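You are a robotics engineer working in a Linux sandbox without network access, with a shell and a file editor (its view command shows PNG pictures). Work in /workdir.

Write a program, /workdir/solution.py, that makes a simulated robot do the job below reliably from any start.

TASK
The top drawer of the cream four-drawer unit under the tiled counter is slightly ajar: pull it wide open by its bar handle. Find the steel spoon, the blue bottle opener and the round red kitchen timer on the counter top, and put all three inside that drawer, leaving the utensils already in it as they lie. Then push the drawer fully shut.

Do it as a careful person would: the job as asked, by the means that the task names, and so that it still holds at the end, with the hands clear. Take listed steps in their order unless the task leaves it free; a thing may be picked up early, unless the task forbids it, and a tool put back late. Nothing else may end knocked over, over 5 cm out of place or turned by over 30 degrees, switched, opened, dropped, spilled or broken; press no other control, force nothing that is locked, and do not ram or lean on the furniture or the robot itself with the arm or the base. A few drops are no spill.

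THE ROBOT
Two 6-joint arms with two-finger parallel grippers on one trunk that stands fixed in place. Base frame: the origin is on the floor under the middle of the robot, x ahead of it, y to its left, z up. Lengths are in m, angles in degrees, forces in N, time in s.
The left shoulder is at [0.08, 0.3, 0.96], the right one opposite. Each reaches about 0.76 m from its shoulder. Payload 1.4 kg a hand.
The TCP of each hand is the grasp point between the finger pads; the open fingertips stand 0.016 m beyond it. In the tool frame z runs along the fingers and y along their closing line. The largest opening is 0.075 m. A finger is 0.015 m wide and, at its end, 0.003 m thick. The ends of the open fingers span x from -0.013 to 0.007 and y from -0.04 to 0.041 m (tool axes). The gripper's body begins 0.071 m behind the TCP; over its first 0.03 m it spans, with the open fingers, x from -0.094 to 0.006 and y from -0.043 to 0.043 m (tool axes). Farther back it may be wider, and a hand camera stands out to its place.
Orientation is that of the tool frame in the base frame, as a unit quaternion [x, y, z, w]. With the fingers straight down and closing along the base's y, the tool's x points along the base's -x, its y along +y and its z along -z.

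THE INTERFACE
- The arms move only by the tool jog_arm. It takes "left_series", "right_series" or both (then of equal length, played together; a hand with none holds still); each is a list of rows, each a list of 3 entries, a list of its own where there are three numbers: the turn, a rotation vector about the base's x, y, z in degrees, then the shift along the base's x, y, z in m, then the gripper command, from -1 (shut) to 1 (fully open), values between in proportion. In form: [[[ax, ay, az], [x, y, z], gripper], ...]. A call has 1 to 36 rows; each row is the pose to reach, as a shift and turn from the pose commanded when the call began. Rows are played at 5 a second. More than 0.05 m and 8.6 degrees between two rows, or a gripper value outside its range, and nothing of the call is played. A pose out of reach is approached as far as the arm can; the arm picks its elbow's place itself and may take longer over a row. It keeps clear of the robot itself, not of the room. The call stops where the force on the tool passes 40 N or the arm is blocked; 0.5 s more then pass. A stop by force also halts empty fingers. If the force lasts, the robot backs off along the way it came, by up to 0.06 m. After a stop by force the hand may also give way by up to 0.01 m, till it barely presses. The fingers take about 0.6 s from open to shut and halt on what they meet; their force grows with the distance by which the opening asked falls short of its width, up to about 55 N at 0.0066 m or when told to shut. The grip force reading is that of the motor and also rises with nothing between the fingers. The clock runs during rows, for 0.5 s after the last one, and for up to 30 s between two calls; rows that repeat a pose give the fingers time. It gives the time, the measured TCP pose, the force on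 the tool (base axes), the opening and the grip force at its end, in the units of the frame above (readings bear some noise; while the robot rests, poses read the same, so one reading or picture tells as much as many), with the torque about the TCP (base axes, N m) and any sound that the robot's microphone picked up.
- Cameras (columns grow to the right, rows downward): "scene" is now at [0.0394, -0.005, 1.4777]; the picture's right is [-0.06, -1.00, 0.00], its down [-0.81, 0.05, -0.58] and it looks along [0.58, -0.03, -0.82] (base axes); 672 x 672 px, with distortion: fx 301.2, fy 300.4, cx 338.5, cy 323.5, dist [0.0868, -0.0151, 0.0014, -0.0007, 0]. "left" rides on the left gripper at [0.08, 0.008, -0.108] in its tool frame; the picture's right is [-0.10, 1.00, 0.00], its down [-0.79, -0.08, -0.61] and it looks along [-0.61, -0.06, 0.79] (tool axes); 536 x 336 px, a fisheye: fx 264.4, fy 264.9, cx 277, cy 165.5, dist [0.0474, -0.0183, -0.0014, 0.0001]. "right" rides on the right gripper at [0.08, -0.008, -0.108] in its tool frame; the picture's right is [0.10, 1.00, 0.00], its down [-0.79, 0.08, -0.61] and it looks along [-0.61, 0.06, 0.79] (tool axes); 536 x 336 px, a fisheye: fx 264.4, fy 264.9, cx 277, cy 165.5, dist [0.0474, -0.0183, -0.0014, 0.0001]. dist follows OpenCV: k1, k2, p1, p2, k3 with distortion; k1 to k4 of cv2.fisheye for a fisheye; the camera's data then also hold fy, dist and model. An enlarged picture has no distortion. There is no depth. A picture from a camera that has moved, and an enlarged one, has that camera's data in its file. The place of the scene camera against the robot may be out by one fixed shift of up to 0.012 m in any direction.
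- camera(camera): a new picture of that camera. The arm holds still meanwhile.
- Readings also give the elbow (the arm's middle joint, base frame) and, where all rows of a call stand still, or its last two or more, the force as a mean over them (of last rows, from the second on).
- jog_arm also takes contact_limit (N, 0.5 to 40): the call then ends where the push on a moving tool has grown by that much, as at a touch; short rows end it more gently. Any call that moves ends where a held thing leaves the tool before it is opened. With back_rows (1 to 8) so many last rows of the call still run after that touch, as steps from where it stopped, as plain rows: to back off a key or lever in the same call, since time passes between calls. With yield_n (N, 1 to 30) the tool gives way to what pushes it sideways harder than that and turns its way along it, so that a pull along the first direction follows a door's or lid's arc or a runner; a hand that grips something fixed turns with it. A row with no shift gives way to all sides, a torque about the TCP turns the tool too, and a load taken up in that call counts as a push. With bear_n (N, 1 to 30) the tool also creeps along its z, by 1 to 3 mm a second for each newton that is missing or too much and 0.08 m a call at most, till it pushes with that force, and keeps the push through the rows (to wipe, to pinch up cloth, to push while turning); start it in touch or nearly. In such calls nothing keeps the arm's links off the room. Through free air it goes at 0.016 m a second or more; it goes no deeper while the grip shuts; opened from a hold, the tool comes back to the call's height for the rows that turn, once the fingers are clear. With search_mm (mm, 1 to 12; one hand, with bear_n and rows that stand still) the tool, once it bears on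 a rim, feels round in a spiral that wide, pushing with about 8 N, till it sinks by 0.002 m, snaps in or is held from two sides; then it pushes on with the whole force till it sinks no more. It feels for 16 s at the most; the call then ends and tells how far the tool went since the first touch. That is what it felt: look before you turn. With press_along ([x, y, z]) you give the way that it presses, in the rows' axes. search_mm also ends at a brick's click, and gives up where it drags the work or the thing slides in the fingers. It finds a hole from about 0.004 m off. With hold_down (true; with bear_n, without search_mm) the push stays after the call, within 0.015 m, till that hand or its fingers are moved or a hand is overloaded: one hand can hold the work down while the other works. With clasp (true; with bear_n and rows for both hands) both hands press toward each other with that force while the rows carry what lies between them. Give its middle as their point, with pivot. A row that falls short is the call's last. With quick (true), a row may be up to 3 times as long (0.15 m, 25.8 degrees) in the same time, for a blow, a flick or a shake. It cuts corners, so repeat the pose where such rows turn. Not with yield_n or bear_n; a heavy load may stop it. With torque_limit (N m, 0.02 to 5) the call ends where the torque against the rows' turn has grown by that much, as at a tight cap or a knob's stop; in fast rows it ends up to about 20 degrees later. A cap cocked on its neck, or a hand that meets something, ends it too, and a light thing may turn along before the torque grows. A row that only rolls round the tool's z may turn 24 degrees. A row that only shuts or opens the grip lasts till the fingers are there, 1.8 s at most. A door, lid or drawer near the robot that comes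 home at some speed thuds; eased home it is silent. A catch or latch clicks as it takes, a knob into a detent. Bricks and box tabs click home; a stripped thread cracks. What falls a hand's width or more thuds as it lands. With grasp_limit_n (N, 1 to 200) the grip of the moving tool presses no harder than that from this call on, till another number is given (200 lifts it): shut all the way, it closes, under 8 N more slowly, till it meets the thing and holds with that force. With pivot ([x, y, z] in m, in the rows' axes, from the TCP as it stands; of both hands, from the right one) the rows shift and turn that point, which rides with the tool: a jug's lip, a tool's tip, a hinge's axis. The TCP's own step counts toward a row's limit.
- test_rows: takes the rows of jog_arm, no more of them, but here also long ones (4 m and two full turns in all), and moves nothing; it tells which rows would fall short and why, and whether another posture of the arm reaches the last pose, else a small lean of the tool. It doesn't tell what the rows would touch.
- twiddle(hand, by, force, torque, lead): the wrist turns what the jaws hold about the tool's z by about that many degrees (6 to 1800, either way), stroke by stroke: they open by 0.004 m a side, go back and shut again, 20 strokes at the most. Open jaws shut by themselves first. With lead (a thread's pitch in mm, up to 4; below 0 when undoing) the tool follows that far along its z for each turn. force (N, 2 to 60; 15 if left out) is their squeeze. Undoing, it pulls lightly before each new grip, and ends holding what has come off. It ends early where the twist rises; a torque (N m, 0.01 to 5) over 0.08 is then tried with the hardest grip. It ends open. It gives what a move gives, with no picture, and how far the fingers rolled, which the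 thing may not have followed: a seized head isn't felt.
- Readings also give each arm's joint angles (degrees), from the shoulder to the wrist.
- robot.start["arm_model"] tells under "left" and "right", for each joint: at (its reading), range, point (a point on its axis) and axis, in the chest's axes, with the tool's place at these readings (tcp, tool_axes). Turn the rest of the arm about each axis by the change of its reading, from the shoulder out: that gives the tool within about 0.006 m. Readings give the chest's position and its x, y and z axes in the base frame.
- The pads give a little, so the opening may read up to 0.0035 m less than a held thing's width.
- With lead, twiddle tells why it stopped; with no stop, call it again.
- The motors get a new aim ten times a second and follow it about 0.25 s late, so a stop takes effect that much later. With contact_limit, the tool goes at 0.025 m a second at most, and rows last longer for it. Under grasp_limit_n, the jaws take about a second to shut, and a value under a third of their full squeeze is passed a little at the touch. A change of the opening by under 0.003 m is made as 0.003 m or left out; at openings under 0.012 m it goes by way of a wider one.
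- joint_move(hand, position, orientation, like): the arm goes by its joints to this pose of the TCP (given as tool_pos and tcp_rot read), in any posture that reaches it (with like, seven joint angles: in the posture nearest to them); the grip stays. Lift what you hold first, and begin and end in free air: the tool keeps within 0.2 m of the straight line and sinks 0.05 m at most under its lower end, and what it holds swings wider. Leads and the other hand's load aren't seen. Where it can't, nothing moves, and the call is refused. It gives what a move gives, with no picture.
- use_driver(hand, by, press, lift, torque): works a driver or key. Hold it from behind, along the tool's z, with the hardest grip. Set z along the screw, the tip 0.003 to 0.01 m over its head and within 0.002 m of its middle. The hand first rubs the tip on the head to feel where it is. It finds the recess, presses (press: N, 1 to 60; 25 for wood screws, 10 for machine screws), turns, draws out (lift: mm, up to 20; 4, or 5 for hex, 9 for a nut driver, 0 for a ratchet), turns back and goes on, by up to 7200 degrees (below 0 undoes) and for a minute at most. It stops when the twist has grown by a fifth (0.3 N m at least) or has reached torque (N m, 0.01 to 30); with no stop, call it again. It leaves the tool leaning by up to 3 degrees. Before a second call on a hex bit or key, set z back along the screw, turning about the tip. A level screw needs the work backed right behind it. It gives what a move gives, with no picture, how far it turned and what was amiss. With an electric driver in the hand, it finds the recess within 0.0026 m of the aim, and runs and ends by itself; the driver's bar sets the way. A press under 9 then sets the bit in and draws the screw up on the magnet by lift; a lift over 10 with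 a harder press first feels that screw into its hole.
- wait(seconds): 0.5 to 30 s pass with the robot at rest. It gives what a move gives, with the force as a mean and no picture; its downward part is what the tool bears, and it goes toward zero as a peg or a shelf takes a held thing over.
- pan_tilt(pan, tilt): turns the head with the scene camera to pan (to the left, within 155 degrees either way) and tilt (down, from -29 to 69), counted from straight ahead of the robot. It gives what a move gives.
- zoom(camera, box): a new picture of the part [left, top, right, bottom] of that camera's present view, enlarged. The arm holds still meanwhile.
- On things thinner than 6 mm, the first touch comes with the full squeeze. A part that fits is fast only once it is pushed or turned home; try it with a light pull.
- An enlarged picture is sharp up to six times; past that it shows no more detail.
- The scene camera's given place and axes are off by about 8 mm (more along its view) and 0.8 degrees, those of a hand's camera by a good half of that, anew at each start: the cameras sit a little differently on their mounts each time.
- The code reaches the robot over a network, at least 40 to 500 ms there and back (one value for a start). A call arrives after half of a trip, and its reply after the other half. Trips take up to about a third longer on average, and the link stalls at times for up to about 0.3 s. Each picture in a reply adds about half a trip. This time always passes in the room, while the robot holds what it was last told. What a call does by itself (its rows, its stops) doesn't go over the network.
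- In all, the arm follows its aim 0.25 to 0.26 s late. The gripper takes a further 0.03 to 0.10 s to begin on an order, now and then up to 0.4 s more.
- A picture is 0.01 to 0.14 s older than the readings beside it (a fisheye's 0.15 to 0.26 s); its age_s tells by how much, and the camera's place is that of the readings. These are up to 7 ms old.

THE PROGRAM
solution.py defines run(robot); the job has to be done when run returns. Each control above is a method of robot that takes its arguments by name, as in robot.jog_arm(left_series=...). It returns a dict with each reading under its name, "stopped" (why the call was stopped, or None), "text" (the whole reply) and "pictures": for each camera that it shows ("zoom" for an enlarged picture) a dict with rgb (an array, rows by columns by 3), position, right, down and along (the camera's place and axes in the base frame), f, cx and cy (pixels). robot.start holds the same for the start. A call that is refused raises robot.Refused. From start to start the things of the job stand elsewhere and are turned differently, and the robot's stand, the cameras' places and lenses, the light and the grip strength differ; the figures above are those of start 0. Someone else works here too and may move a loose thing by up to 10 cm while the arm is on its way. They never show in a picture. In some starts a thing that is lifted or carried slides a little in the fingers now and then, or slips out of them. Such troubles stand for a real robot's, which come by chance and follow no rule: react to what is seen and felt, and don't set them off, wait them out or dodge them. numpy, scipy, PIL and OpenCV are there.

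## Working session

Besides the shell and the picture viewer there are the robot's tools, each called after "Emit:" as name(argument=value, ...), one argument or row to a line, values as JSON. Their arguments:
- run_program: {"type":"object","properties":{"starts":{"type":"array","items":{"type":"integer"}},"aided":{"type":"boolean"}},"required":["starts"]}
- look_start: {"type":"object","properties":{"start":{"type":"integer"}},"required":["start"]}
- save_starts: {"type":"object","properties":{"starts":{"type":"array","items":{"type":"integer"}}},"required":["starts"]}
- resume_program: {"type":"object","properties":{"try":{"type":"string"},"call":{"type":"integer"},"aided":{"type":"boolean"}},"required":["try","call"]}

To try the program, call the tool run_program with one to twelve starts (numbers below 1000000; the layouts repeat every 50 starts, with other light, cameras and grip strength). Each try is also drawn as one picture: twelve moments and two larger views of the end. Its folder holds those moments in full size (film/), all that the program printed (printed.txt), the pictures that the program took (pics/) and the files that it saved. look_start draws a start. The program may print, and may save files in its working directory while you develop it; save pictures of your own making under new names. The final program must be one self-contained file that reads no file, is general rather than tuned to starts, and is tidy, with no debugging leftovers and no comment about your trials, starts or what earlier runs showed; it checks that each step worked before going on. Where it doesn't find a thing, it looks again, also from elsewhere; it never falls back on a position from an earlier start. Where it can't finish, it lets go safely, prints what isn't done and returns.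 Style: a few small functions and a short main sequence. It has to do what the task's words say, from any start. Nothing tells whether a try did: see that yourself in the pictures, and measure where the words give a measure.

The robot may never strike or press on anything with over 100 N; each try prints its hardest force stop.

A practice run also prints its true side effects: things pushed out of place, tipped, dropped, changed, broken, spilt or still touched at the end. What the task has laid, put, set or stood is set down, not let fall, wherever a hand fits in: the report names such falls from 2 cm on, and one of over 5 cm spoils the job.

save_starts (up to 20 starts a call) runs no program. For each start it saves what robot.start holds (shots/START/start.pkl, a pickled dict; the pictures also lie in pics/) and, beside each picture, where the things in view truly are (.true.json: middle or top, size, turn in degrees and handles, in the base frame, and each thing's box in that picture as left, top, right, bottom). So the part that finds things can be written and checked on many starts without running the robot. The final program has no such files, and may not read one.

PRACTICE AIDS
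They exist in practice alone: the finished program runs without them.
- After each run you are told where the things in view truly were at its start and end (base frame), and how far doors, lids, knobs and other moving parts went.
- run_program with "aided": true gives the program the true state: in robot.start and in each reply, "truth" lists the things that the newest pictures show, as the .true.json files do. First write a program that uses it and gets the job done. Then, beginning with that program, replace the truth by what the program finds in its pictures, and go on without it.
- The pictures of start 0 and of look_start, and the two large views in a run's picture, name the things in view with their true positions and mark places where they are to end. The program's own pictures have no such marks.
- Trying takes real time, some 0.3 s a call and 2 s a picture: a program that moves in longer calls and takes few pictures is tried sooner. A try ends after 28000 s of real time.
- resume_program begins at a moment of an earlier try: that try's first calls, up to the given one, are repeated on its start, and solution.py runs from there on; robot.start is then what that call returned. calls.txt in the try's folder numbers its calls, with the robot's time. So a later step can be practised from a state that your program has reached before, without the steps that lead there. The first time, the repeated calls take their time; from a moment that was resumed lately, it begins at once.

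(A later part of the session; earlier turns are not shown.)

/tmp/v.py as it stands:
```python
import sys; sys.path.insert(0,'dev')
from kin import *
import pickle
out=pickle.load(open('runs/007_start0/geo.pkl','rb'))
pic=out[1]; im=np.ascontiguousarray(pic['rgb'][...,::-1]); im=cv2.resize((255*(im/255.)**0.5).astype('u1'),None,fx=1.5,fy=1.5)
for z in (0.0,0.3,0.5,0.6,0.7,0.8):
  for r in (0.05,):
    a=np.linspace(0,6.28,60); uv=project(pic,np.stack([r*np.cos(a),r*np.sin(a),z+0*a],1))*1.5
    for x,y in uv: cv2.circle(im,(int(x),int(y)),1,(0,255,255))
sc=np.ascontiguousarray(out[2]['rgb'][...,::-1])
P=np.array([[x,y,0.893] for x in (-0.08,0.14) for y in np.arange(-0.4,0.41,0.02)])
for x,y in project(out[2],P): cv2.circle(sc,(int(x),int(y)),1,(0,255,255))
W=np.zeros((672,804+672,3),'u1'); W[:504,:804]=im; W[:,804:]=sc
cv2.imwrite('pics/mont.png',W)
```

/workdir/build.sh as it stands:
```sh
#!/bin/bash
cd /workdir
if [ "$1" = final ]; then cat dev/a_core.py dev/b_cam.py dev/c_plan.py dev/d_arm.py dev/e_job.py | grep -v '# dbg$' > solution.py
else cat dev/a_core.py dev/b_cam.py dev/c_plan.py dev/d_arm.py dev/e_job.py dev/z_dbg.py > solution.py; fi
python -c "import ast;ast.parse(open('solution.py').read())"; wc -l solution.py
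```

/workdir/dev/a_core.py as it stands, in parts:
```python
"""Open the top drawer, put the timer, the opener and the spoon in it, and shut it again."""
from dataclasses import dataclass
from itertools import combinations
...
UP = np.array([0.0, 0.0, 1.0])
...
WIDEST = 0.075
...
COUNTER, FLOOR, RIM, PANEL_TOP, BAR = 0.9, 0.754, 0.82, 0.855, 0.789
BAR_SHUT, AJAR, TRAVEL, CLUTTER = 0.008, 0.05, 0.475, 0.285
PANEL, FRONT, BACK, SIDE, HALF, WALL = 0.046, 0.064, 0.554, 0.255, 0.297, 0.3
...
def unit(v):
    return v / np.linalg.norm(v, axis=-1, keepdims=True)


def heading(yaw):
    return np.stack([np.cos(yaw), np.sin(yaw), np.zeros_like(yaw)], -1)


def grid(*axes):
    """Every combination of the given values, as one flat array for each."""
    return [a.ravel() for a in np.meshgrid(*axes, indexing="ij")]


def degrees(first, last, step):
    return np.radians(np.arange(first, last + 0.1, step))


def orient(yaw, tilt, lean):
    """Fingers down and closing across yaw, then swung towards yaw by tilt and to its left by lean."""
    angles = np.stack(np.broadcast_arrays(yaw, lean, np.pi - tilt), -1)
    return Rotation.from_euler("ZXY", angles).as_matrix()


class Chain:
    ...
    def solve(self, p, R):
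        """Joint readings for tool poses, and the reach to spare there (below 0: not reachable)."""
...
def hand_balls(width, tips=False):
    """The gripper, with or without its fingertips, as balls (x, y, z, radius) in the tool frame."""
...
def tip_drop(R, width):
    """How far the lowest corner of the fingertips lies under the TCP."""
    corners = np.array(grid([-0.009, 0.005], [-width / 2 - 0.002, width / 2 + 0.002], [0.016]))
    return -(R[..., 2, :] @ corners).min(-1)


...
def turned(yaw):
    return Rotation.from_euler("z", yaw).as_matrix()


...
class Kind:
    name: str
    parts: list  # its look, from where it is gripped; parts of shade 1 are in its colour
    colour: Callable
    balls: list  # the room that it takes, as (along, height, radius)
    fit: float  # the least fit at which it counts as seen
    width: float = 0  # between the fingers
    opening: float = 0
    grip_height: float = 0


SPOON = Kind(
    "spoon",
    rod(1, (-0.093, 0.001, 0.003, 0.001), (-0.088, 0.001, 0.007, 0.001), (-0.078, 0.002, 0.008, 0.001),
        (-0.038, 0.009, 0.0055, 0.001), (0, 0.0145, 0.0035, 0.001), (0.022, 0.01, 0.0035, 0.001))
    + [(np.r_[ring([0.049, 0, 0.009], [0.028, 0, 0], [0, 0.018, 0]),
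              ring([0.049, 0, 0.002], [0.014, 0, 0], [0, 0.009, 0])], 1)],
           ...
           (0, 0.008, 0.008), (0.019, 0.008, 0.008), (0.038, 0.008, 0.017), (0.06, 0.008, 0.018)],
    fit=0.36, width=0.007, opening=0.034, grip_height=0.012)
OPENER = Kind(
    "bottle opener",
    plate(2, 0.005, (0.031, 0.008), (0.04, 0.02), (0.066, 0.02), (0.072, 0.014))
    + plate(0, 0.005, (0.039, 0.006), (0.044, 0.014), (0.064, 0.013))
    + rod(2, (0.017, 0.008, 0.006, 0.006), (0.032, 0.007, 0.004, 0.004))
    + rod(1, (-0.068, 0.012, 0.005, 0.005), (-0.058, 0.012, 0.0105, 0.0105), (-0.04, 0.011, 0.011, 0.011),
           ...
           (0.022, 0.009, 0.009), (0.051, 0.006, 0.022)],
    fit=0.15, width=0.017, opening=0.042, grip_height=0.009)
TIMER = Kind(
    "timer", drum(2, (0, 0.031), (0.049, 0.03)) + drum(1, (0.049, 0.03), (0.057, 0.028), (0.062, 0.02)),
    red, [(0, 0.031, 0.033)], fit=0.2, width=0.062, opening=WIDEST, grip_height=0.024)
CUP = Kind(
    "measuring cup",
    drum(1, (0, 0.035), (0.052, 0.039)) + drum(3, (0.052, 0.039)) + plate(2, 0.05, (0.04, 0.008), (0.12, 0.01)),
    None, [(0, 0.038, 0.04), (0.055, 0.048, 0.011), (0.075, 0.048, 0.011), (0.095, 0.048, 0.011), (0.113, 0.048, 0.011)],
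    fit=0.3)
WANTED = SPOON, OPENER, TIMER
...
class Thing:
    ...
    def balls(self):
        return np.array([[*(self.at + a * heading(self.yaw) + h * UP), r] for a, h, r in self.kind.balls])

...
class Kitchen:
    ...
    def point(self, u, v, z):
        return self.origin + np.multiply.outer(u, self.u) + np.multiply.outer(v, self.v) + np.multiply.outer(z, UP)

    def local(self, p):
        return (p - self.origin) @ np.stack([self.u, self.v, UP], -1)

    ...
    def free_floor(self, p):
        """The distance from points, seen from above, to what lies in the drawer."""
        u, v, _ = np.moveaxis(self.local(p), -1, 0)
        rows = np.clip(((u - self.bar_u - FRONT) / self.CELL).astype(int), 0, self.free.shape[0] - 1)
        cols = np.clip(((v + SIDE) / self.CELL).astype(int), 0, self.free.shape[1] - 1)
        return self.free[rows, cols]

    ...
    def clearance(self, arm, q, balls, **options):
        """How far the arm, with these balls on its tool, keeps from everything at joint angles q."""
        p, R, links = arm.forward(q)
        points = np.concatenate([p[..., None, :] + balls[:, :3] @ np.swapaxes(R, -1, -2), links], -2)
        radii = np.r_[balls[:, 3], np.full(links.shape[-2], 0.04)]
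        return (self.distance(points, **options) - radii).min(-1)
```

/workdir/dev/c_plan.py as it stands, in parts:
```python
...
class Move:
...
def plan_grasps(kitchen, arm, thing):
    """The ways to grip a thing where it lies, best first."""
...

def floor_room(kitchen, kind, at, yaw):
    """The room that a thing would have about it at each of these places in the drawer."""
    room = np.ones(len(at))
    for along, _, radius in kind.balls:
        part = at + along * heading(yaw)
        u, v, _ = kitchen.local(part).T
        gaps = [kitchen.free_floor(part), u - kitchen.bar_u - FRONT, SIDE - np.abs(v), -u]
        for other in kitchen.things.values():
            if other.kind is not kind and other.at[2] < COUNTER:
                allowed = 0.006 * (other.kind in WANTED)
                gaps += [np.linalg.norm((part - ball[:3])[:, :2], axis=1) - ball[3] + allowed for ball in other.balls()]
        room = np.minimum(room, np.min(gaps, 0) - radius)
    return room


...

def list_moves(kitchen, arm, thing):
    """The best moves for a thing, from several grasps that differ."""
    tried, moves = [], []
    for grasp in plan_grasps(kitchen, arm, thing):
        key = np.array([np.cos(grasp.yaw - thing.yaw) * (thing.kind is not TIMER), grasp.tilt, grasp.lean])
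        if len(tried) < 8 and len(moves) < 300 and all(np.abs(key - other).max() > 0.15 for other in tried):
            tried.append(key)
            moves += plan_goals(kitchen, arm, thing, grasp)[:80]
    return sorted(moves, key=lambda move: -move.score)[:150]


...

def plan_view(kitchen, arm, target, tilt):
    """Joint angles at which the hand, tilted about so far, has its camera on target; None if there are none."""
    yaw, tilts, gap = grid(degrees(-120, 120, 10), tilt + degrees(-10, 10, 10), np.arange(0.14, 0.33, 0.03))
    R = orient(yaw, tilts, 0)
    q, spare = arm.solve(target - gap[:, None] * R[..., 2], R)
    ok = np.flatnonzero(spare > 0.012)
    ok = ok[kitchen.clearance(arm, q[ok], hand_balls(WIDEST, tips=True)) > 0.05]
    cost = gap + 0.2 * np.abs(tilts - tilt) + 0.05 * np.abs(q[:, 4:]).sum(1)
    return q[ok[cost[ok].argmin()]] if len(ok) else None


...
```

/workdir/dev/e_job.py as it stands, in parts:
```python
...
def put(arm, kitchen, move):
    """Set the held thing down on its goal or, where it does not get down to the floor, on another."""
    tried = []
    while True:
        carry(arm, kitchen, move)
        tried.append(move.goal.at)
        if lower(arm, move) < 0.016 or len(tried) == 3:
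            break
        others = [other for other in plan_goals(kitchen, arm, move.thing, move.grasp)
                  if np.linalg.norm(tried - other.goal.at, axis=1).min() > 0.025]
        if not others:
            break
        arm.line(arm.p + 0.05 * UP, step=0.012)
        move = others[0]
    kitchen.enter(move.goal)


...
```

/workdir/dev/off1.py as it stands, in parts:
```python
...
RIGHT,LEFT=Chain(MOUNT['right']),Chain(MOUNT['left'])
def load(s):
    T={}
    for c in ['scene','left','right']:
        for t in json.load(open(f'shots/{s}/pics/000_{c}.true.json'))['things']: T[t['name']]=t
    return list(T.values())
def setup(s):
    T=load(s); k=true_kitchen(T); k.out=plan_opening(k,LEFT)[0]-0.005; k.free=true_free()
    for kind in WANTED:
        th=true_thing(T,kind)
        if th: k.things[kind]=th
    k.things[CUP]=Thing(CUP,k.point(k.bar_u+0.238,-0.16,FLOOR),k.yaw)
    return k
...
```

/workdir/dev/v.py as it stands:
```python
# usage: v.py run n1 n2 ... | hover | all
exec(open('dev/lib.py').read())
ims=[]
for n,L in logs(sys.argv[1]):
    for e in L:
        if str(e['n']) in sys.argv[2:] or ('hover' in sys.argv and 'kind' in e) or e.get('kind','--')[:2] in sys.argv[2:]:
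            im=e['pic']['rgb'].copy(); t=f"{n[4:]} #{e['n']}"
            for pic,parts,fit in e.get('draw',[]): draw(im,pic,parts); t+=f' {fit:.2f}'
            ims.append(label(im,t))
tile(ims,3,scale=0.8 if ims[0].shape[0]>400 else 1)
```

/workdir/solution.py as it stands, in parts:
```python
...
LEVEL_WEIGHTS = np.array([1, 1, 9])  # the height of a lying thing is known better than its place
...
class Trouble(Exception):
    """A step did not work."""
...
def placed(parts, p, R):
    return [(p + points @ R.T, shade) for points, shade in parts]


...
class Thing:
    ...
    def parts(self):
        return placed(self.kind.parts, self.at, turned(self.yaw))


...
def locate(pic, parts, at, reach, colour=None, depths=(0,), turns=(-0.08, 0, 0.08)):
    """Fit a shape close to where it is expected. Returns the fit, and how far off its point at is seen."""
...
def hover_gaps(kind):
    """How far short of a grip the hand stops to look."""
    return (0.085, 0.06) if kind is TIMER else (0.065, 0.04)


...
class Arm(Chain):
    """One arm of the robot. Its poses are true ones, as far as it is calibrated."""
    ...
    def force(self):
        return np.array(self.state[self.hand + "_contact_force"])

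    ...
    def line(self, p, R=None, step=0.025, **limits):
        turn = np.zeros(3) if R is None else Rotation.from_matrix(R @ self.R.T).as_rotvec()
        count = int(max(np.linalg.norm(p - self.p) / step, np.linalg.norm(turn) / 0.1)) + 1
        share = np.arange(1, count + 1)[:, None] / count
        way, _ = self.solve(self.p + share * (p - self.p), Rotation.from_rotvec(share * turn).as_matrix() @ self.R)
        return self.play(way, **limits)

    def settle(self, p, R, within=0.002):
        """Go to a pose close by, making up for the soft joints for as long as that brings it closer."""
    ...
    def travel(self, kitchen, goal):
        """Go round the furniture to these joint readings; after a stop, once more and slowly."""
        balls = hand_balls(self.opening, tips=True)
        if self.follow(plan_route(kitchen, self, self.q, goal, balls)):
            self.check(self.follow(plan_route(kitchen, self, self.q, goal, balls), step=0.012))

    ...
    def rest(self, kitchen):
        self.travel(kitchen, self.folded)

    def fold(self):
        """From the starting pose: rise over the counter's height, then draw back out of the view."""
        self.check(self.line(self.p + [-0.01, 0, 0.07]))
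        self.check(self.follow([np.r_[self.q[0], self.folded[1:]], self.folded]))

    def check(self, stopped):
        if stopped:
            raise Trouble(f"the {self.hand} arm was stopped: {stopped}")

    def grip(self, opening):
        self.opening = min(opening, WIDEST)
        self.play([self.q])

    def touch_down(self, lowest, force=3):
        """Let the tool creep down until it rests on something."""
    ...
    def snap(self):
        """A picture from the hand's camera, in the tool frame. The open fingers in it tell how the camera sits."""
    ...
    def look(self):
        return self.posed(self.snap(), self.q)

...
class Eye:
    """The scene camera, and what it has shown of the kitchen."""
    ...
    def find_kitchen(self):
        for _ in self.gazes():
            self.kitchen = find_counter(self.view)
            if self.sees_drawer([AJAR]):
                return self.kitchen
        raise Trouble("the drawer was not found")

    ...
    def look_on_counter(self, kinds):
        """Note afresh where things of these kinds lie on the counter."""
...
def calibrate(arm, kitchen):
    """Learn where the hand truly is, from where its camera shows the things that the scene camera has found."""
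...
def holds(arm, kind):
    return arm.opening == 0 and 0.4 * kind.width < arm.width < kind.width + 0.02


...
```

View /workdir/pics/mont.png

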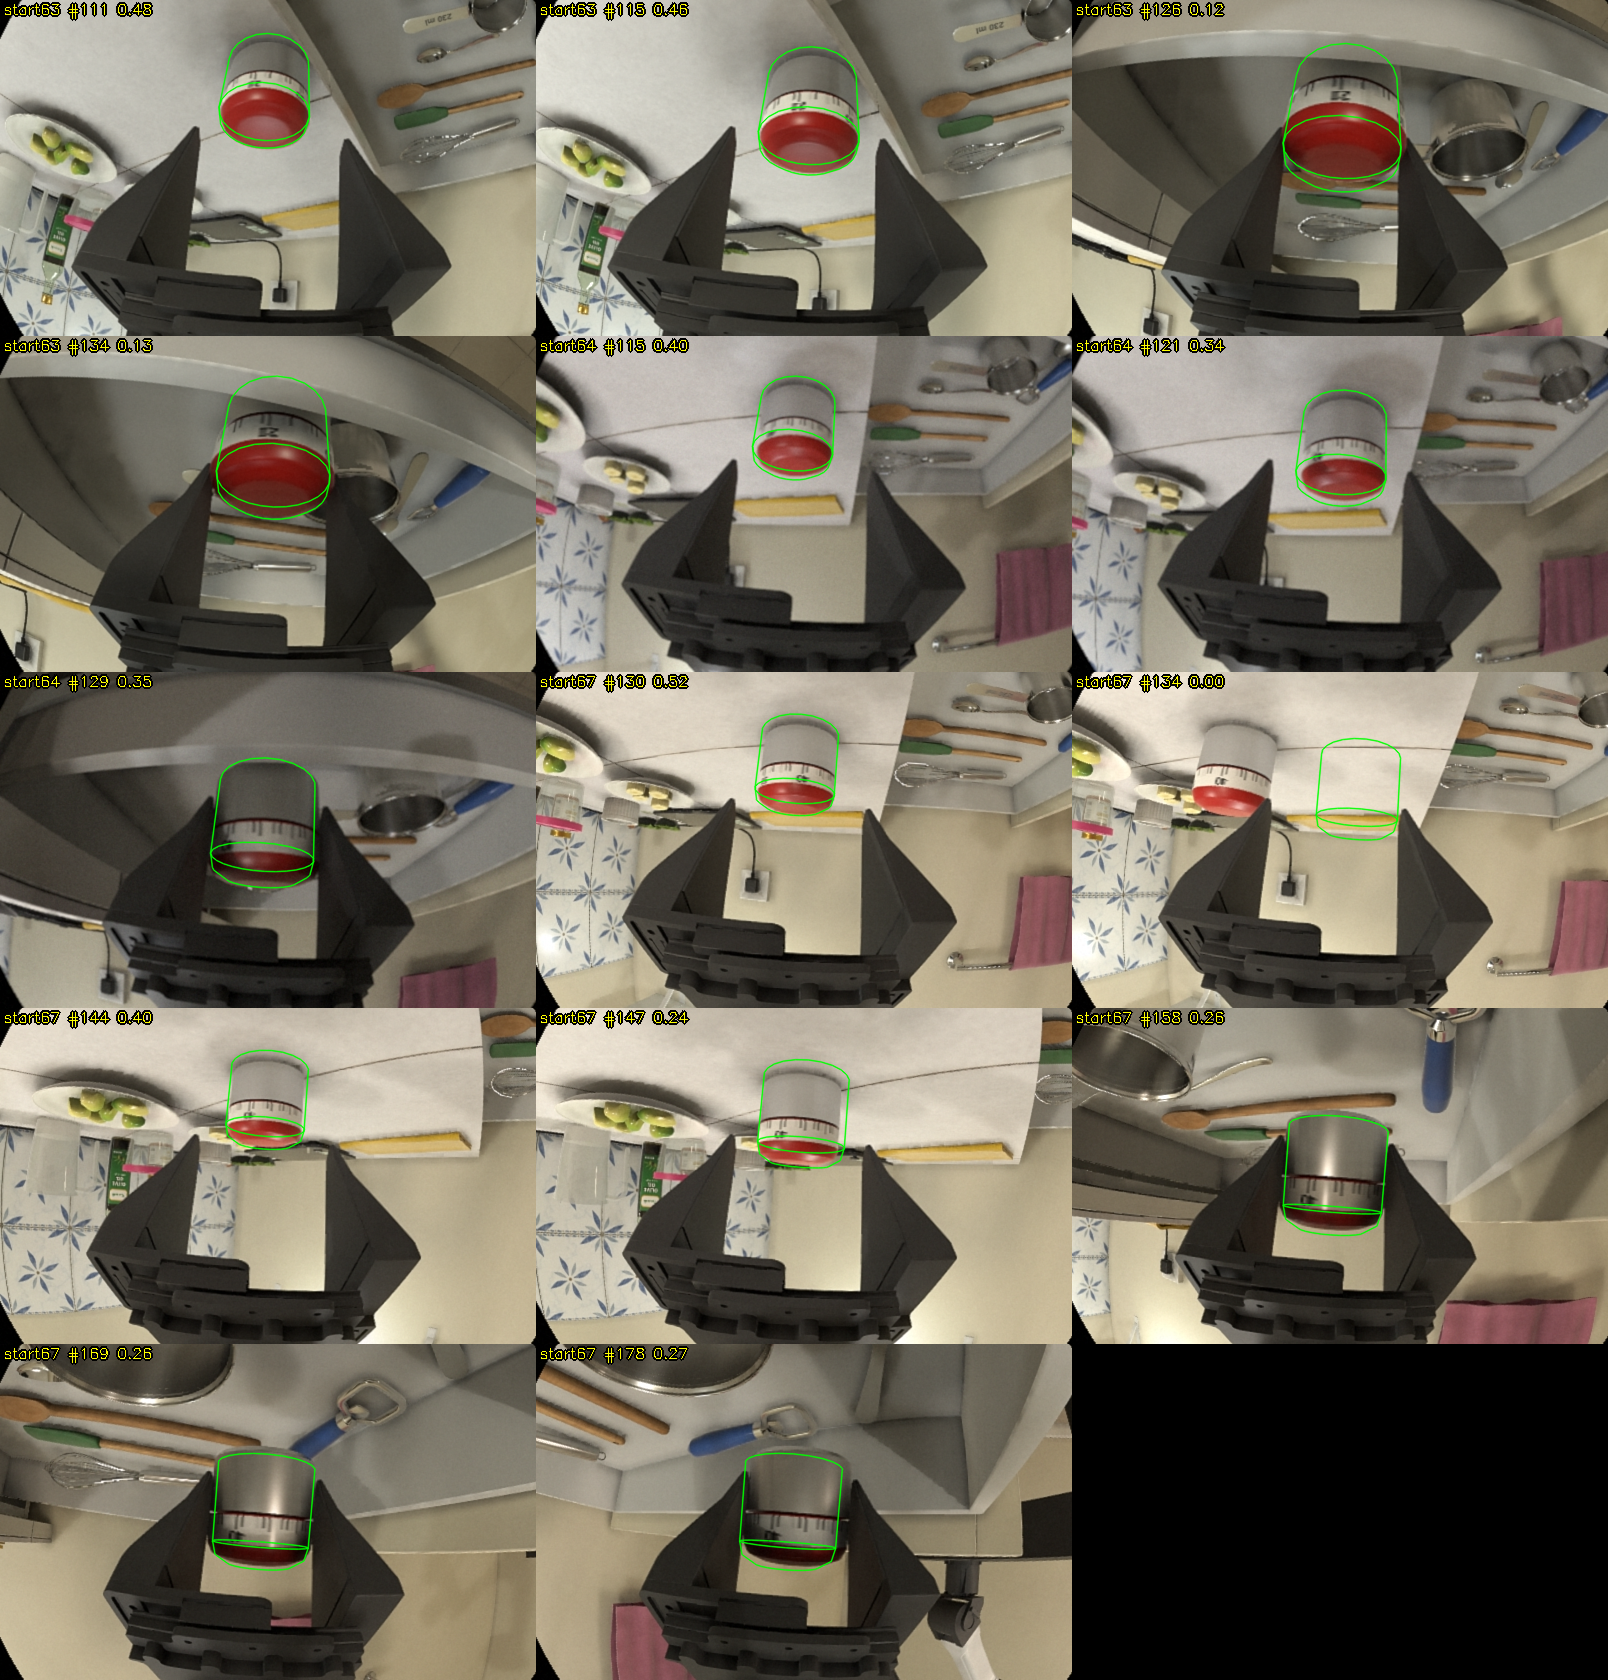

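```bash
cd /workdir; cat > dev/ed.py <<'E'
def sub(f,a,b):
    s=open(f).read(); assert s.count(a)==1,(f,a,s.count(a)); open(f,'w').write(s.replace(a,b))
def redef(f,name,new):
    import re
    s=open(f).read(); m=re.search(r'^def '+name+r'\(.*?(?=^\S|\Z)',s,re.S|re.M) if False else None
    L=s.split('\n'); i=[n for n,l in enumerate(L) if l.startswith('def '+name+'(')]; assert len(i)==1,name; i=i[0]
    j=i+1
    while j<len(L) and (not L[j] or L[j][0]==' '): j+=1
    while not L[j-1]: j-=1
    L[i:j]=new.strip('\n').split('\n'); open(f,'w').write('\n'.join(L))
A,B,C,D,E=('dev/a_core.py','dev/b_cam.py','dev/c_plan.py','dev/d_arm.py','dev/e_job.py')
E
python - <<'X'
exec(open('dev/ed.py').read())
sub(A,'from dataclasses import dataclass','from dataclasses import dataclass, replace')
sub(A,'''    grip_height: float = 0

''','''    grip_height: float = 0
    tops: tuple = ()  # where a fingertip can draw it along, as (along, height)

''')
sub(A,'fit=0.36, width=0.007, opening=0.034, grip_height=0.012)','fit=0.36, width=0.007, opening=0.034, grip_height=0.012, tops=((-0.04, 0.01), (0, 0.015), (0.049, 0.004)))')
sub(A,'fit=0.15, width=0.017, opening=0.042, grip_height=0.009)','fit=0.15, width=0.017, opening=0.042, grip_height=0.009,\n    tops=((-0.05, 0.022), (-0.03, 0.021), (-0.01, 0.019), (0.01, 0.016), (0.052, 0.003)))')
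sub(A,'opening=WIDEST, grip_height=0.024)','opening=WIDEST, grip_height=0.024, tops=((0, 0.062),))')
redef(C,'floor_room','''
def room_at(kitchen, kind, at, yaw):
    """The room that a thing would have about it at each of these places, all in the drawer or all on the counter."""
    room = np.ones(len(at))
    for along, _, radius in kind.balls:
        part = at + along * heading(yaw)
        u, v, z = kitchen.local(part).T
        gaps = ([u - 0.01, CLUTTER - 0.02 - u, v + 0.58] if z[0] > RIM
                else [kitchen.free_floor(part), u - kitchen.bar_u - FRONT, SIDE - np.abs(v), -u])
        for other in kitchen.things.values():
            if other.kind is not kind and abs(other.at[2] - z[0]) < 0.05:
                allowed = 0.006 * (other.kind in WANTED)
                gaps += [np.linalg.norm((part - ball[:3])[:, :2], axis=1) - ball[3] + allowed for ball in other.balls()]
        room = np.minimum(room, np.min(gaps, 0) - radius)
    return room
''')
redef(C,'plan_goals','''
def plan_goals(kitchen, arm, thing, grasp, level):
    """Moves to well-spread free places on the drawer's floor, or near by on the counter, best first."""
    kind = thing.kind
    flip = np.pi * (np.cos(grasp.yaw - thing.yaw) < 0)
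    patch = ((np.arange(kitchen.bar_u + FRONT + 0.02, 0, 0.008), np.arange(0.02 - SIDE, SIDE, 0.008)) if level == FLOOR
             else (np.arange(0.07, 0.2, 0.02), np.arange(-0.5, -0.15, 0.02)))
    u, v, yaw = grid(*patch, kitchen.yaw + degrees(0, 350, 10))
    at = kitchen.point(u, v, level)
    room = room_at(kitchen, kind, at, yaw)
    tilts, leans = (degrees(-5, 5, 5), [0.0]) if kind is TIMER else (degrees(-10, 10, 10), degrees(-24, 24, 12))
    i, tilt, lean = grid(np.flatnonzero(room > 0.005), tilts, leans)
    R = orient(yaw[i] + flip, grasp.tilt + tilt, grasp.lean + lean)
    p = at[i] + R @ (grasp.R.T @ (grasp.offset - kind.grip_height * UP)) + kind.grip_height * UP
    p[:, 2] = np.maximum(p[:, 2], level + tip_drop(R, kind.width))
    q, spare = arm.solve(np.stack([p, p + 0.09 * UP]), R)
    spare = spare.min(0)
    score = (np.minimum(room[i], 0.022) + 0.5 * np.minimum(spare, 0.012)
             - 0.03 * np.abs(tilt) - 0.008 * np.abs(lean) - 0.02 * (grasp.lean + lean) ** 2
             - 0.1 * (level == COUNTER) * np.abs(np.linalg.norm(at[i] - arm.mount, axis=1) - 0.5))
    ok = np.flatnonzero(spare > 0.002)
    ok = ok[np.argsort(-score[ok])[:15000]]
    clear = kitchen.clearance(arm, q[:, ok], hand_balls(min(kind.width + 0.014, WIDEST)), ignore=kind).min(0)
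    score[ok] += 1.5 * np.minimum(clear, 0.018)
    ok = ok[clear > 0.003]
    ok = ok[np.argsort(-score[ok])]
    cells = np.stack([u / 0.02, v / 0.03, (yaw % np.pi) / 0.3 * (kind is not TIMER)], -1)[i[ok]].round()
    return [Move(thing, grasp, Thing(kind, at[i[n]], yaw[i[n]]), p[n], R[n], score[n] + grasp.score)
            for n in ok[np.sort(np.unique(cells, axis=0, return_index=True)[1])]]
''')
sub(C,'def list_moves(kitchen, arm, thing):','def list_moves(kitchen, arm, thing, level=FLOOR):')
sub(C,'plan_goals(kitchen, arm, thing, grasp)[:80]','plan_goals(kitchen, arm, thing, grasp, level)[:80]')
sub(C,'def plan_view(','''def plan_drag(kitchen, arm, thing):
    """The tool's pose with a fingertip on a far thing's top, and the shift that draws it nearer; None if there is none."""
    away = unit((thing.at - arm.mount) * [1, 1, 0])
    along, height = np.array(thing.kind.tops).T
    top, turn, tilt, roll = grid(np.arange(len(along)), degrees(-12, 12, 4), degrees(40, 73, 3), np.radians([-90, 90]))
    R = orient(np.arctan2(away[1], away[0]) + turn, tilt, 0) @ turned(roll[:, None])
    p = thing.at + along[top, None] * heading(thing.yaw) + (height[top, None] + 0.002) * UP - 0.013 * R[..., 2]
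    shift = -0.1 * away
    shift += max(0.07 - kitchen.local(thing.at + shift)[0], 0) * kitchen.u
    q, spare = arm.solve(np.stack([p, p + 0.025 * UP, p + shift]), R)
    clear = kitchen.clearance(arm, q, hand_balls(0), ignore=thing.kind).min(0)
    score = np.minimum(spare.min(0), 0.012) + 0.5 * np.minimum(clear, 0.012) + 0.2 * height[top] - 0.01 * tilt
    score -= (spare.min(0) < -0.003) | (clear < 0.002)
    best = score.argmax()
    note('drag', thing.kind, along[top[best]], np.degrees([turn[best], tilt[best], roll[best]]), spare.min(0)[best], clear[best])  # dbg
    return (p[best], R[best], shift) if score[best] > -0.5 else None


def plan_view(''')
X
sed -i 's/floor_room/room_at/' dev/off1.py
cat > dev/t22.py <<'E'
import sys; sys.argv=sys.argv[:1]; __name__='x'
exec(open('dev/off1.py').read())
def note(*a):
    if a[0]=='drag': print(a[1].name,*a[2:])
for s,kind in ((10,TIMER),(37,OPENER),(15,TIMER),(2,OPENER),(32,SPOON)):
    k=setup(s); th=k.things[kind]; k.things={kind:th,CUP:k.things[CUP]}
    g=plan_grasps(k,RIGHT,th)
    print(s,len(g),[ (round(np.degrees(x.tilt)),round(x.clear*1e3),round(x.offset[2]*1e3)) for x in g[:4]],len(list_moves(k,RIGHT,th)),len(list_moves(k,RIGHT,th,COUNTER)))
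    plan_drag(k,RIGHT,th)
E
python dev/t22.py
```

```text
10 0 [] 0 0
timer 0.0 [-12.  73.  90.] 0.0077866213770956295 0.0431677942276001
37 0 [] 0 0
bottle opener -0.05 [  8.  70. -90.] 0.012560883167081042 0.007754111766815185
15 8 [(60, 8, 42), (60, 8, 42), (60, 8, 42), (60, 8, 42)] 25 54
timer 0.0 [-12.  55.  90.] 0.020934472701239663 0.0680628113746643
2 133 [(55, 10, 18), (50, 11, 20), (55, 10, 20), (55, 10, 18)] 150 150
bottle opener -0.05 [-12.  43.  90.] 0.014378951292622181 0.03255584764480591
32 210 [(55, 12, 11), (55, 12, 12), (55, 12, 12), (55, 12, 14)] 150 150
spoon 0.0 [-12.  46.  90.] 0.015089364873912828 0.024489133834838868
```

```bash
cd /workdir; python - <<'X'
exec(open('dev/ed.py').read())
redef(E,'pick','''
def aim(arm, kitchen, thing, p, R, way, trust):
    """Come along way towards tool pose p, R, looking at the thing. Returns that pose's place as the hand sees it."""
    kind, shift = thing.kind, np.zeros(3)
    depths, scale_weight = (np.arange(-0.018, 0.02, 0.006), 4) if kind is TIMER else ([0], 0)
    arm.travel(kitchen, arm.solve(p - hover_gaps(kind)[0] * way, R)[0])
    for gap, reach in zip(hover_gaps(kind), (0.04, 0.015)):
        arm.settle(p + shift - gap * way, R)
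        pic = arm.look()
        fit, change = locate(pic, placed(thing.parts(), shift, np.eye(3)), thing.middle + shift, reach, kind.colour, depths)
        ray = unit(thing.middle + shift + change - pic["position"])
        change -= ray * ((shift + change) * LEVEL_WEIGHTS @ ray) / (ray * LEVEL_WEIGHTS @ ray + scale_weight)
        note('hover', kind, fit, change @ R, pic, placed(thing.parts(), shift + change, np.eye(3)))  # dbg
        shift += change
        if fit < 0.6 * kind.fit * trust or np.linalg.norm(shift) > 0.028 / trust:
            raise Trouble(f"the {kind.name} is no longer where it was seen")
    return p + shift


def drag(arm, kitchen, thing, trust):
    """Draw a thing that lies too far for a grip nearer, with a fingertip on its top."""
    p, R, shift = plan_drag(kitchen, arm, thing)
    arm.opening = 0
    p = aim(arm, kitchen, thing, p, R, unit(R[:, 2] - UP), trust)
    arm.settle(p + 0.02 * UP, R)
    arm.touch_down(p[2] - 0.02)
    note('drag0', arm.p - p, arm.force)  # dbg
    arm.line(arm.p + shift, step=0.004, bear_n=4, press_along=[0, 0, -1])
    note('drag1', arm.p - p - shift, arm.force)  # dbg


def pick(arm, kitchen, move, trust):
    """Grip a thing and lift it a little."""
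    kind, R = move.thing.kind, move.grasp.R
    arm.opening = kind.opening
    p = aim(arm, kitchen, move.thing, move.thing.at + move.grasp.offset, R, R[:, 2], trust)
    if kind is TIMER:
        arm.check(arm.line(p, R, step=0.006, contact_limit=20))
        arm.settle(p, R)
    else:
        arm.check(arm.line(p + 0.012 * UP, R, step=0.01))
        arm.touch_down(p[2] - 0.02)
        arm.grip(kind.width + 0.014)
        arm.touch_down(p[2] - 0.02)
    arm.grip(0)
    note('grip', kind, arm.width, (arm.p - p) @ R, arm.p[2] - p[2])  # dbg
    if holds(arm, kind):
        arm.line(arm.p + 0.025 * UP - 0.015 * R[:, 2], step=0.012)
    if not holds(arm, kind):
        raise Trouble(f"the grip missed the {kind.name}")
''')
X
cat > dev/exp9.py <<'E'

def _run(robot):
    eye, left, right = Eye(robot), Arm(robot, "left"), Arm(robot, "right")
    left.fold(); right.fold()
    kitchen = eye.find_kitchen()
    eye.look_on_counter(WANTED)
    calibrate(right, kitchen)
    far = max(kitchen.things.values(), key=lambda t: np.linalg.norm(t.at - right.mount))
    drag(right, kitchen, far, 1)
    right.snap()
    right.line(right.p + 0.06 * UP, step=0.012)
    right.snap()
    right.rest(kitchen)
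    eye.look_on_counter([far.kind])
    note('dragged', far, kitchen.things.get(far.kind))
E
./build.sh; cat dev/exp9.py >> solution.py
```

```text
1284 solution.py
```

Emit:
run_program(
  starts=[60,87],
  aided=true,
)

```text
start 60: the program ran to its end; ended at 56 s after 34 calls; force stops 0; side effects: none; picture: runs/023_start60/film.png
truly, at the start (base frame, m): top drawer middle [0.931, -0.026, 0.772], slid to 0.05 (shut 0.0, open 0.475); bottle opener middle [0.602, -0.139, 0.912], turned -112.0 degrees; steel spoon middle [0.513, -0.359, 0.908], turned -133.0 degrees; kitchen timer middle [0.808, -0.159, 0.917], turned -150.0 degrees; left cupboard door middle [0.451, -0.297, 0.506], turned to 0.0 degrees (shut 0.0, open 108.0); blender lid middle [0.569, -0.569, 0.922], turned -135.0 degrees
truly, at the end (base frame, m): top drawer middle [0.931, -0.026, 0.772], slid to 0.05 (shut 0.0, open 0.475); bottle opener middle [0.602, -0.139, 0.912], turned -112.0 degrees; steel spoon middle [0.513, -0.359, 0.908], turned -133.0 degrees; kitchen timer middle [0.806, -0.16, 0.917], turned -151.0 degrees
truly, parts that move: top drawer slides from 0 (shut) to 475 (open) mm: 50 at the start, 50 to 50 on the way, 50 at the end; left cupboard door turns from 0 (shut) to 108 (open) degrees: 0 at the start, 0 to 0 on the way, 0 at the end; dial turns from 0 (shut) to 355 (open) degrees: 0 at the start, 0 to 1 on the way, 1 at the end

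start 87: the program crashed; ended at 26 s after 15 calls; force stops 0; side effects: none; picture: runs/023_start87/film.png
truly, at the start (base frame, m): top drawer middle [0.827, 0.19, 0.772], slid to 0.05 (shut 0.0, open 0.475); bottle opener middle [0.797, -0.03, 0.912], turned 76.0 degrees; top drawer inside top [0.893, 0.19, 0.754], turned -90.0 degrees; steel spoon middle [0.737, -0.331, 0.908], turned -173.0 degrees; kitchen timer middle [0.675, -0.109, 0.917], turned -132.0 degrees; dial middle [0.675, -0.109, 0.948], turned to 0.0 degrees (shut 0.0, open 355.0); dish cloth middle [0.765, 0.306, 0.906], its own corners [[0.646, 0.343, 0.903], [0.648, 0.339, 0.91], [0.865, 0.371, 0.909], [0.864, 0.376, 0.903]], 53% lying open; hand towel middle [0.102, 0.434, 1.116], its own corners [[-0.042, 0.416, 0.989], [0.241, 0.421, 0.992], [0.237, 0.449, 0.995], [-0.038, 0.446, 0.999]], 7% lying open
truly, at the end (base frame, m): top drawer middle [0.827, 0.19, 0.772], slid to 0.05 (shut 0.0, open 0.475); bottle opener middle [0.797, -0.03, 0.912], turned 76.0 degrees; steel spoon middle [0.737, -0.331, 0.908], turned -173.0 degrees; kitchen timer middle [0.675, -0.109, 0.917], turned -132.0 degrees; hand towel middle [0.102, 0.434, 1.116], its own corners [[-0.042, 0.416, 0.989], [0.241, 0.421, 0.992], [0.237, 0.449, 0.995], [-0.038, 0.446, 0.999]], 7% lying open
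truly, parts that move: top drawer slides from 0 (shut) to 475 (open) mm: 50 at the start, 50 to 50 on the way, 50 at the end; dial turns from 0 (shut) to 355 (open) degrees: 0 at the start, 0 to 0 on the way, 0 at the end
Traceback (most recent call last):
  File "solution.py", line 1282, in run
    try: _run(Spy(robot))
         ~~~~^^^^^^^^^^^^
  File "solution.py", line 1293, in _run
    drag(right, kitchen, far, 1)
    ~~~~^^^^^^^^^^^^^^^^^^^^^^^^
  File "solution.py", line 1105, in drag
    p, R, shift = plan_drag(kitchen, arm, thing)
    ^^^^^^^^^^^
TypeError: cannot unpack non-iterable NoneType object
```

```bash
cd /workdir; cat runs/023_start60/notes.txt runs/023_start87/notes.txt; python dev/v.py 023_start60 17 18 19 20 21 22 23 24 25 26 27 28 29 30 31
```

```text
7 bar 0.467 [-47,20,789]
8 seen spoon 0.674 ([497,-358,900] y230)
8 seen bottl 0.459 ([587,-134,900] y248)
8 seen timer 0.525 ([788,-152,900] y0)
11 hand right 0.264 [4,1,-4]
14 hand right 0.216 [3,1,-2]
15 sight spoon 0.580 [5,-2,7]
15 sight bottl 0.320 [9,-4,8]
15 learn 2 [0.4, 0.4, -0.0, 0.6, 0.3, 0.0] [-7,-2,1] [1,1]
15 drag timer 0.000 [-12,70,90] 0.012 0.031
19 hover timer 0.493 [-1,1,12]
23 hover timer 0.492 [-3,0,2]
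26 touch -0.007 [8,2,2]
26 drag0 [3,0,1] [8,2,2]
27 drag1 [13,2,-44] [5,1,4]
34 seen timer 0.548 ([786,-153,900] y0)
34 dragged ([788,-152,900] y0) ([786,-153,900] y0)
7 bar 0.498 [-47,32,789]
8 seen spoon 0.595 ([710,-311,900] y188)
8 seen bottl 0.384 ([780,-16,900] y76)
8 seen timer 0.550 ([661,-93,900] y0)
11 hand right 0.239 [-7,-1,-1]
14 hand right 0.253 [-7,-2,-3]
15 sight spoon 0.519 [8,-18,16]
15 sight timer 0.582 [11,-12,12]
15 learn 2 [0.2, 0.4, 0.0, 2.6, 0.2, -0.0] [6,14,0] [1,1]
15 drag bottl -0.010 [0,73,-90] 0.013 -0.014
```

View /workdir/pics/mont.png

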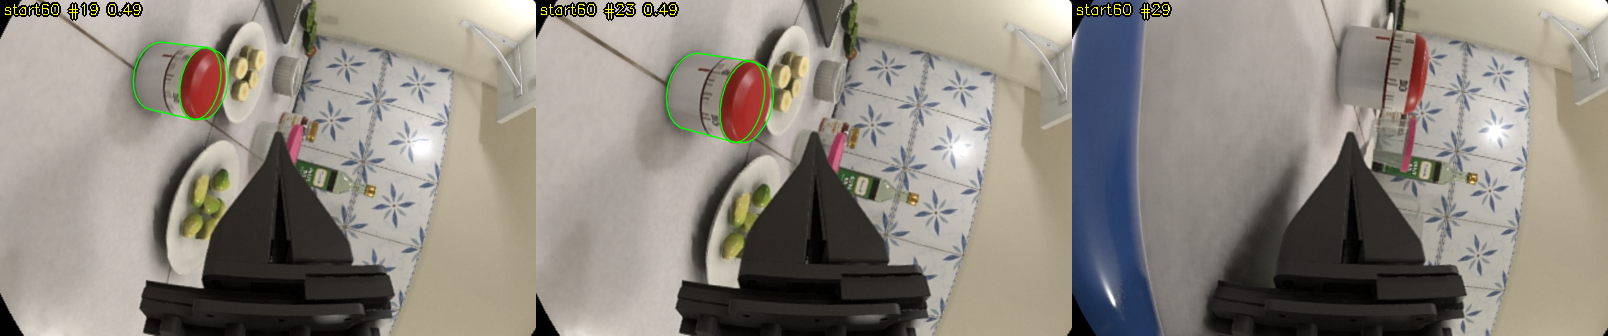

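```bash
cd /workdir; ls runs/023_start60 runs/023_start60/film; tail -12 runs/023_start60/calls.txt | cut -c1-200; python - <<'E'
import json
for t in json.load(open('shots/10/pics/000_scene.true.json'))['things']: print({k:v for k,v in t.items() if k!='box'})
E
```

```text
runs/023_start60:
calls.txt
film
film.png
log.pkl
notes.txt
pics
printed.txt
solution.py

runs/023_start60/film:
00_0s.png
01_8s.png
02_9s.png
03_9s.png
04_16s.png
05_25s.png
06_32s.png
07_38s.png
08_46s.png
09_46s.png
10_56s.png
11_56s.png
23 36.5 s camera
24 37.7 s jog_arm
25 38.5 s jog_arm
26 40.2 s jog_arm
27 46.0 s jog_arm
28 46.8 s jog_arm
29 46.9 s camera
30 48.5 s jog_arm
31 49.3 s jog_arm
32 49.3 s camera
33 55.9 s jog_arm
34 56.0 s zoom
{'name': 'top drawer', 'centre': [0.931, -0.026, 0.772], 'handles': [[0.758, 0.147, 0.789]], 'moves': 'slides', 'axis': [-0.71, 0.71, 0.0], 'now': 0.05, 'shut_open': [0.0, 0.475]}
{'name': 'bottle opener', 'centre': [0.602, -0.139, 0.912], 'size': [0.14, 0.041, 0.023], 'yaw': -112.0, 'tilt': 0, 'foot_top_z': [0.9, 0.923], 'handles': [[0.614, -0.11, 0.911]]}
{'name': 'steel spoon', 'centre': [0.513, -0.359, 0.908], 'size': [0.17, 0.036, 0.016], 'yaw': -133.0, 'tilt': 0, 'foot_top_z': [0.9, 0.916]}
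{'name': 'kitchen timer', 'centre': [0.808, -0.159, 0.917], 'size': [0.062, 0.062, 0.034], 'yaw': -150.0, 'tilt': 0, 'foot_top_z': [0.9, 0.934]}
{'name': 'left cupboard door', 'centre': [0.451, -0.297, 0.506], 'handles': [[0.285, -0.396, 0.739]], 'moves': 'turns', 'axis': [0.0, 0.0, -1.0], 'pivot': [0.604, -0.132, 0.505], 'now': 0.0, 'shut_open': [0.0, 108.0]}
{'name': 'blender lid', 'centre': [0.569, -0.569, 0.922], 'size': [0.136, 0.136, 0.045], 'yaw': -135.0, 'tilt': 0, 'foot_top_z': [0.9, 0.945], 'handles': [[0.569, -0.569, 0.935]]}
```

View /workdir/runs/023_start60/film.png

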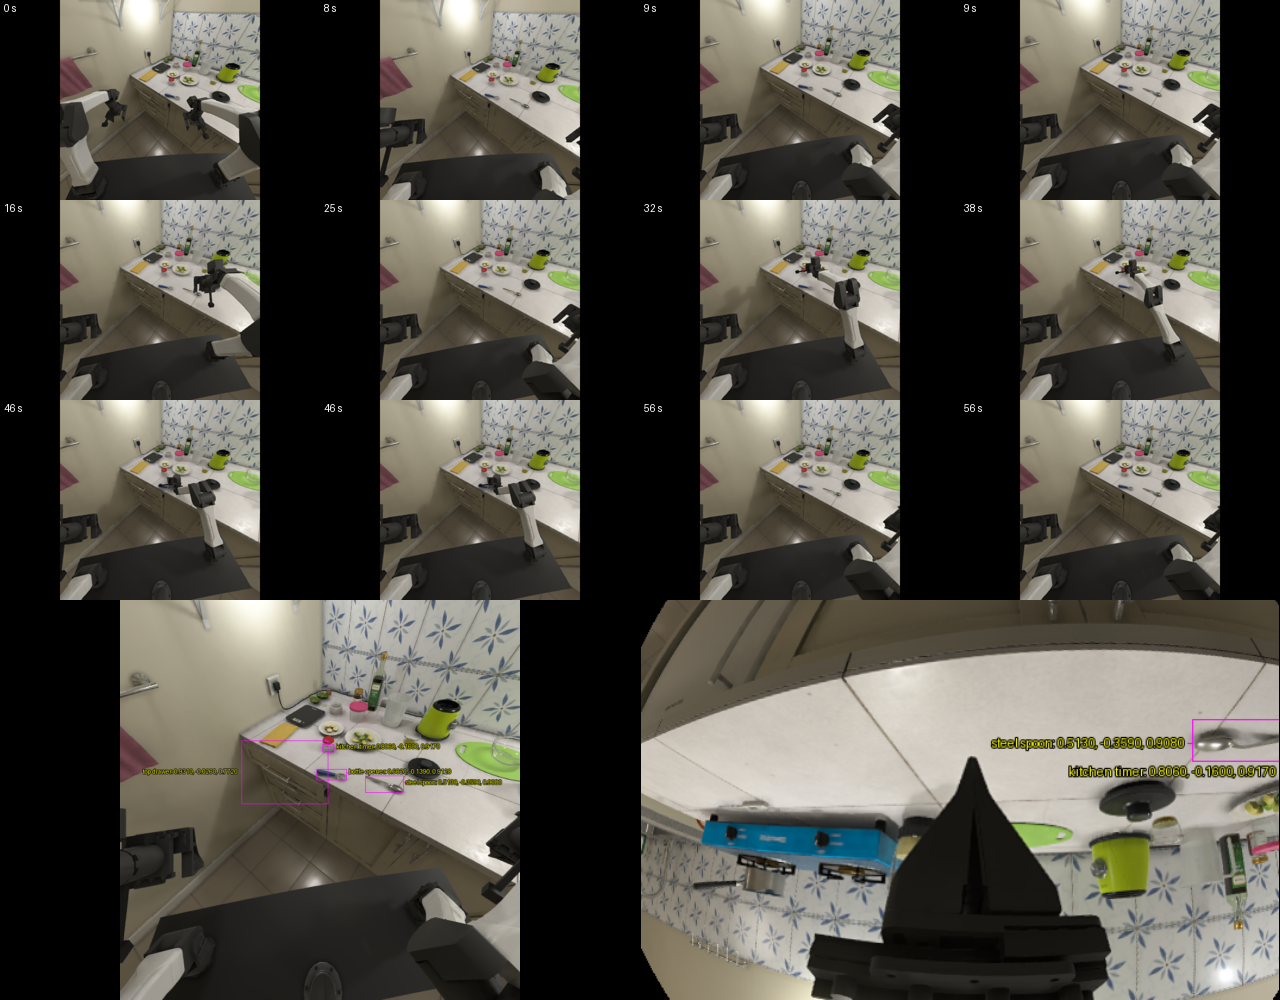

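```bash
cd /workdir; cat > dev/exp10.py <<'E'

def _run(robot):
    right = Arm(robot, "right"); right.opening = 0
    away = unit((right.p - right.mount) * [1, 1, 0]); p0 = right.p
    right.snap()
    for k in range(5):
        right.line(right.p - 0.010 * away, step=0.002, bear_n=FORCE, press_along=[0, 0, -1])
        note('d', (right.p - p0) @ away, right.p[2] - p0[2], right.force @ away, right.force[2])
        right.snap()
FORCE = 8
E
./build.sh; cat dev/exp10.py >> solution.py
```

```text
1284 solution.py
```

Emit:
resume_program(
  try="023_start60",
  call=26,
  aided=true,
)

```text
start 60: the program ran to its end; ended at 55 s after 17 calls; force stops 0; side effects: none; picture: runs/024_start60/film.png
truly, at the start (base frame, m): top drawer middle [0.931, -0.026, 0.772], slid to 0.05 (shut 0.0, open 0.475); bottle opener middle [0.602, -0.139, 0.912], turned -112.0 degrees; steel spoon middle [0.513, -0.359, 0.908], turned -133.0 degrees; kitchen timer middle [0.808, -0.159, 0.917], turned -150.0 degrees; left cupboard door middle [0.451, -0.297, 0.506], turned to 0.0 degrees (shut 0.0, open 108.0); blender lid middle [0.569, -0.569, 0.922], turned -135.0 degrees
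truly, at the end (base frame, m): top drawer middle [0.931, -0.026, 0.772], slid to 0.05 (shut 0.0, open 0.475); bottle opener middle [0.602, -0.139, 0.912], turned -112.0 degrees; steel spoon middle [0.513, -0.359, 0.908], turned -133.0 degrees; kitchen timer middle [0.807, -0.16, 0.917], turned -151.0 degrees; dial middle [0.807, -0.16, 0.948], turned to 1.0 degrees (shut 0.0, open 355.0); piece of avocado middle [0.832, -0.32, 0.915], turned -115.0 degrees; slice of banana middle [0.946, -0.191, 0.915], turned 18.0 degrees; piece of avocado middle [0.804, -0.357, 0.917], turned 165.0 degrees; slice of banana middle [0.953, -0.227, 0.915], turned -56.0 degrees; saucer middle [0.969, -0.205, 0.91], turned -135.0 degrees; piece of avocado middle [0.882, -0.34, 0.919], turned 95.0 degrees; side plate middle [0.841, -0.361, 0.91], turned -135.0 degrees; piece of avocado middle [0.849, -0.36, 0.917], turned -60.0 degrees; slice of banana middle [0.981, -0.186, 0.928], turned -35.0 degrees; slice of banana middle [0.981, -0.181, 0.913], turned -119.0 degrees; slice of banana middle [0.985, -0.22, 0.916], turned -78.0 degrees
truly, parts that move: top drawer slides from 0 (shut) to 475 (open) mm: 50 at the start, 50 to 50 on the way, 50 at the end; left cupboard door turns from 0 (shut) to 108 (open) degrees: 0 at the start, 0 to 0 on the way, 0 at the end; dial turns from 0 (shut) to 355 (open) degrees: 0 at the start, 0 to 1.5 on the way, 1 at the end
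```

```bash
cd /workdir; cat runs/024_start60/notes.txt; python dev/v.py 024 2 5 8 11 14 17
```

```text
3 d -0.006 -0.002 8.662 1.700
6 d -0.013 -0.003 7.667 2.700
9 d -0.020 -0.005 1.511 3.800
12 d -0.026 -0.006 8.477 3.700
15 STOP jog_arm stopped in row 6 (right hand): the arm was blocked (hand on something outside); the comman
15 d -0.033 0.004 0.682 0.300
```

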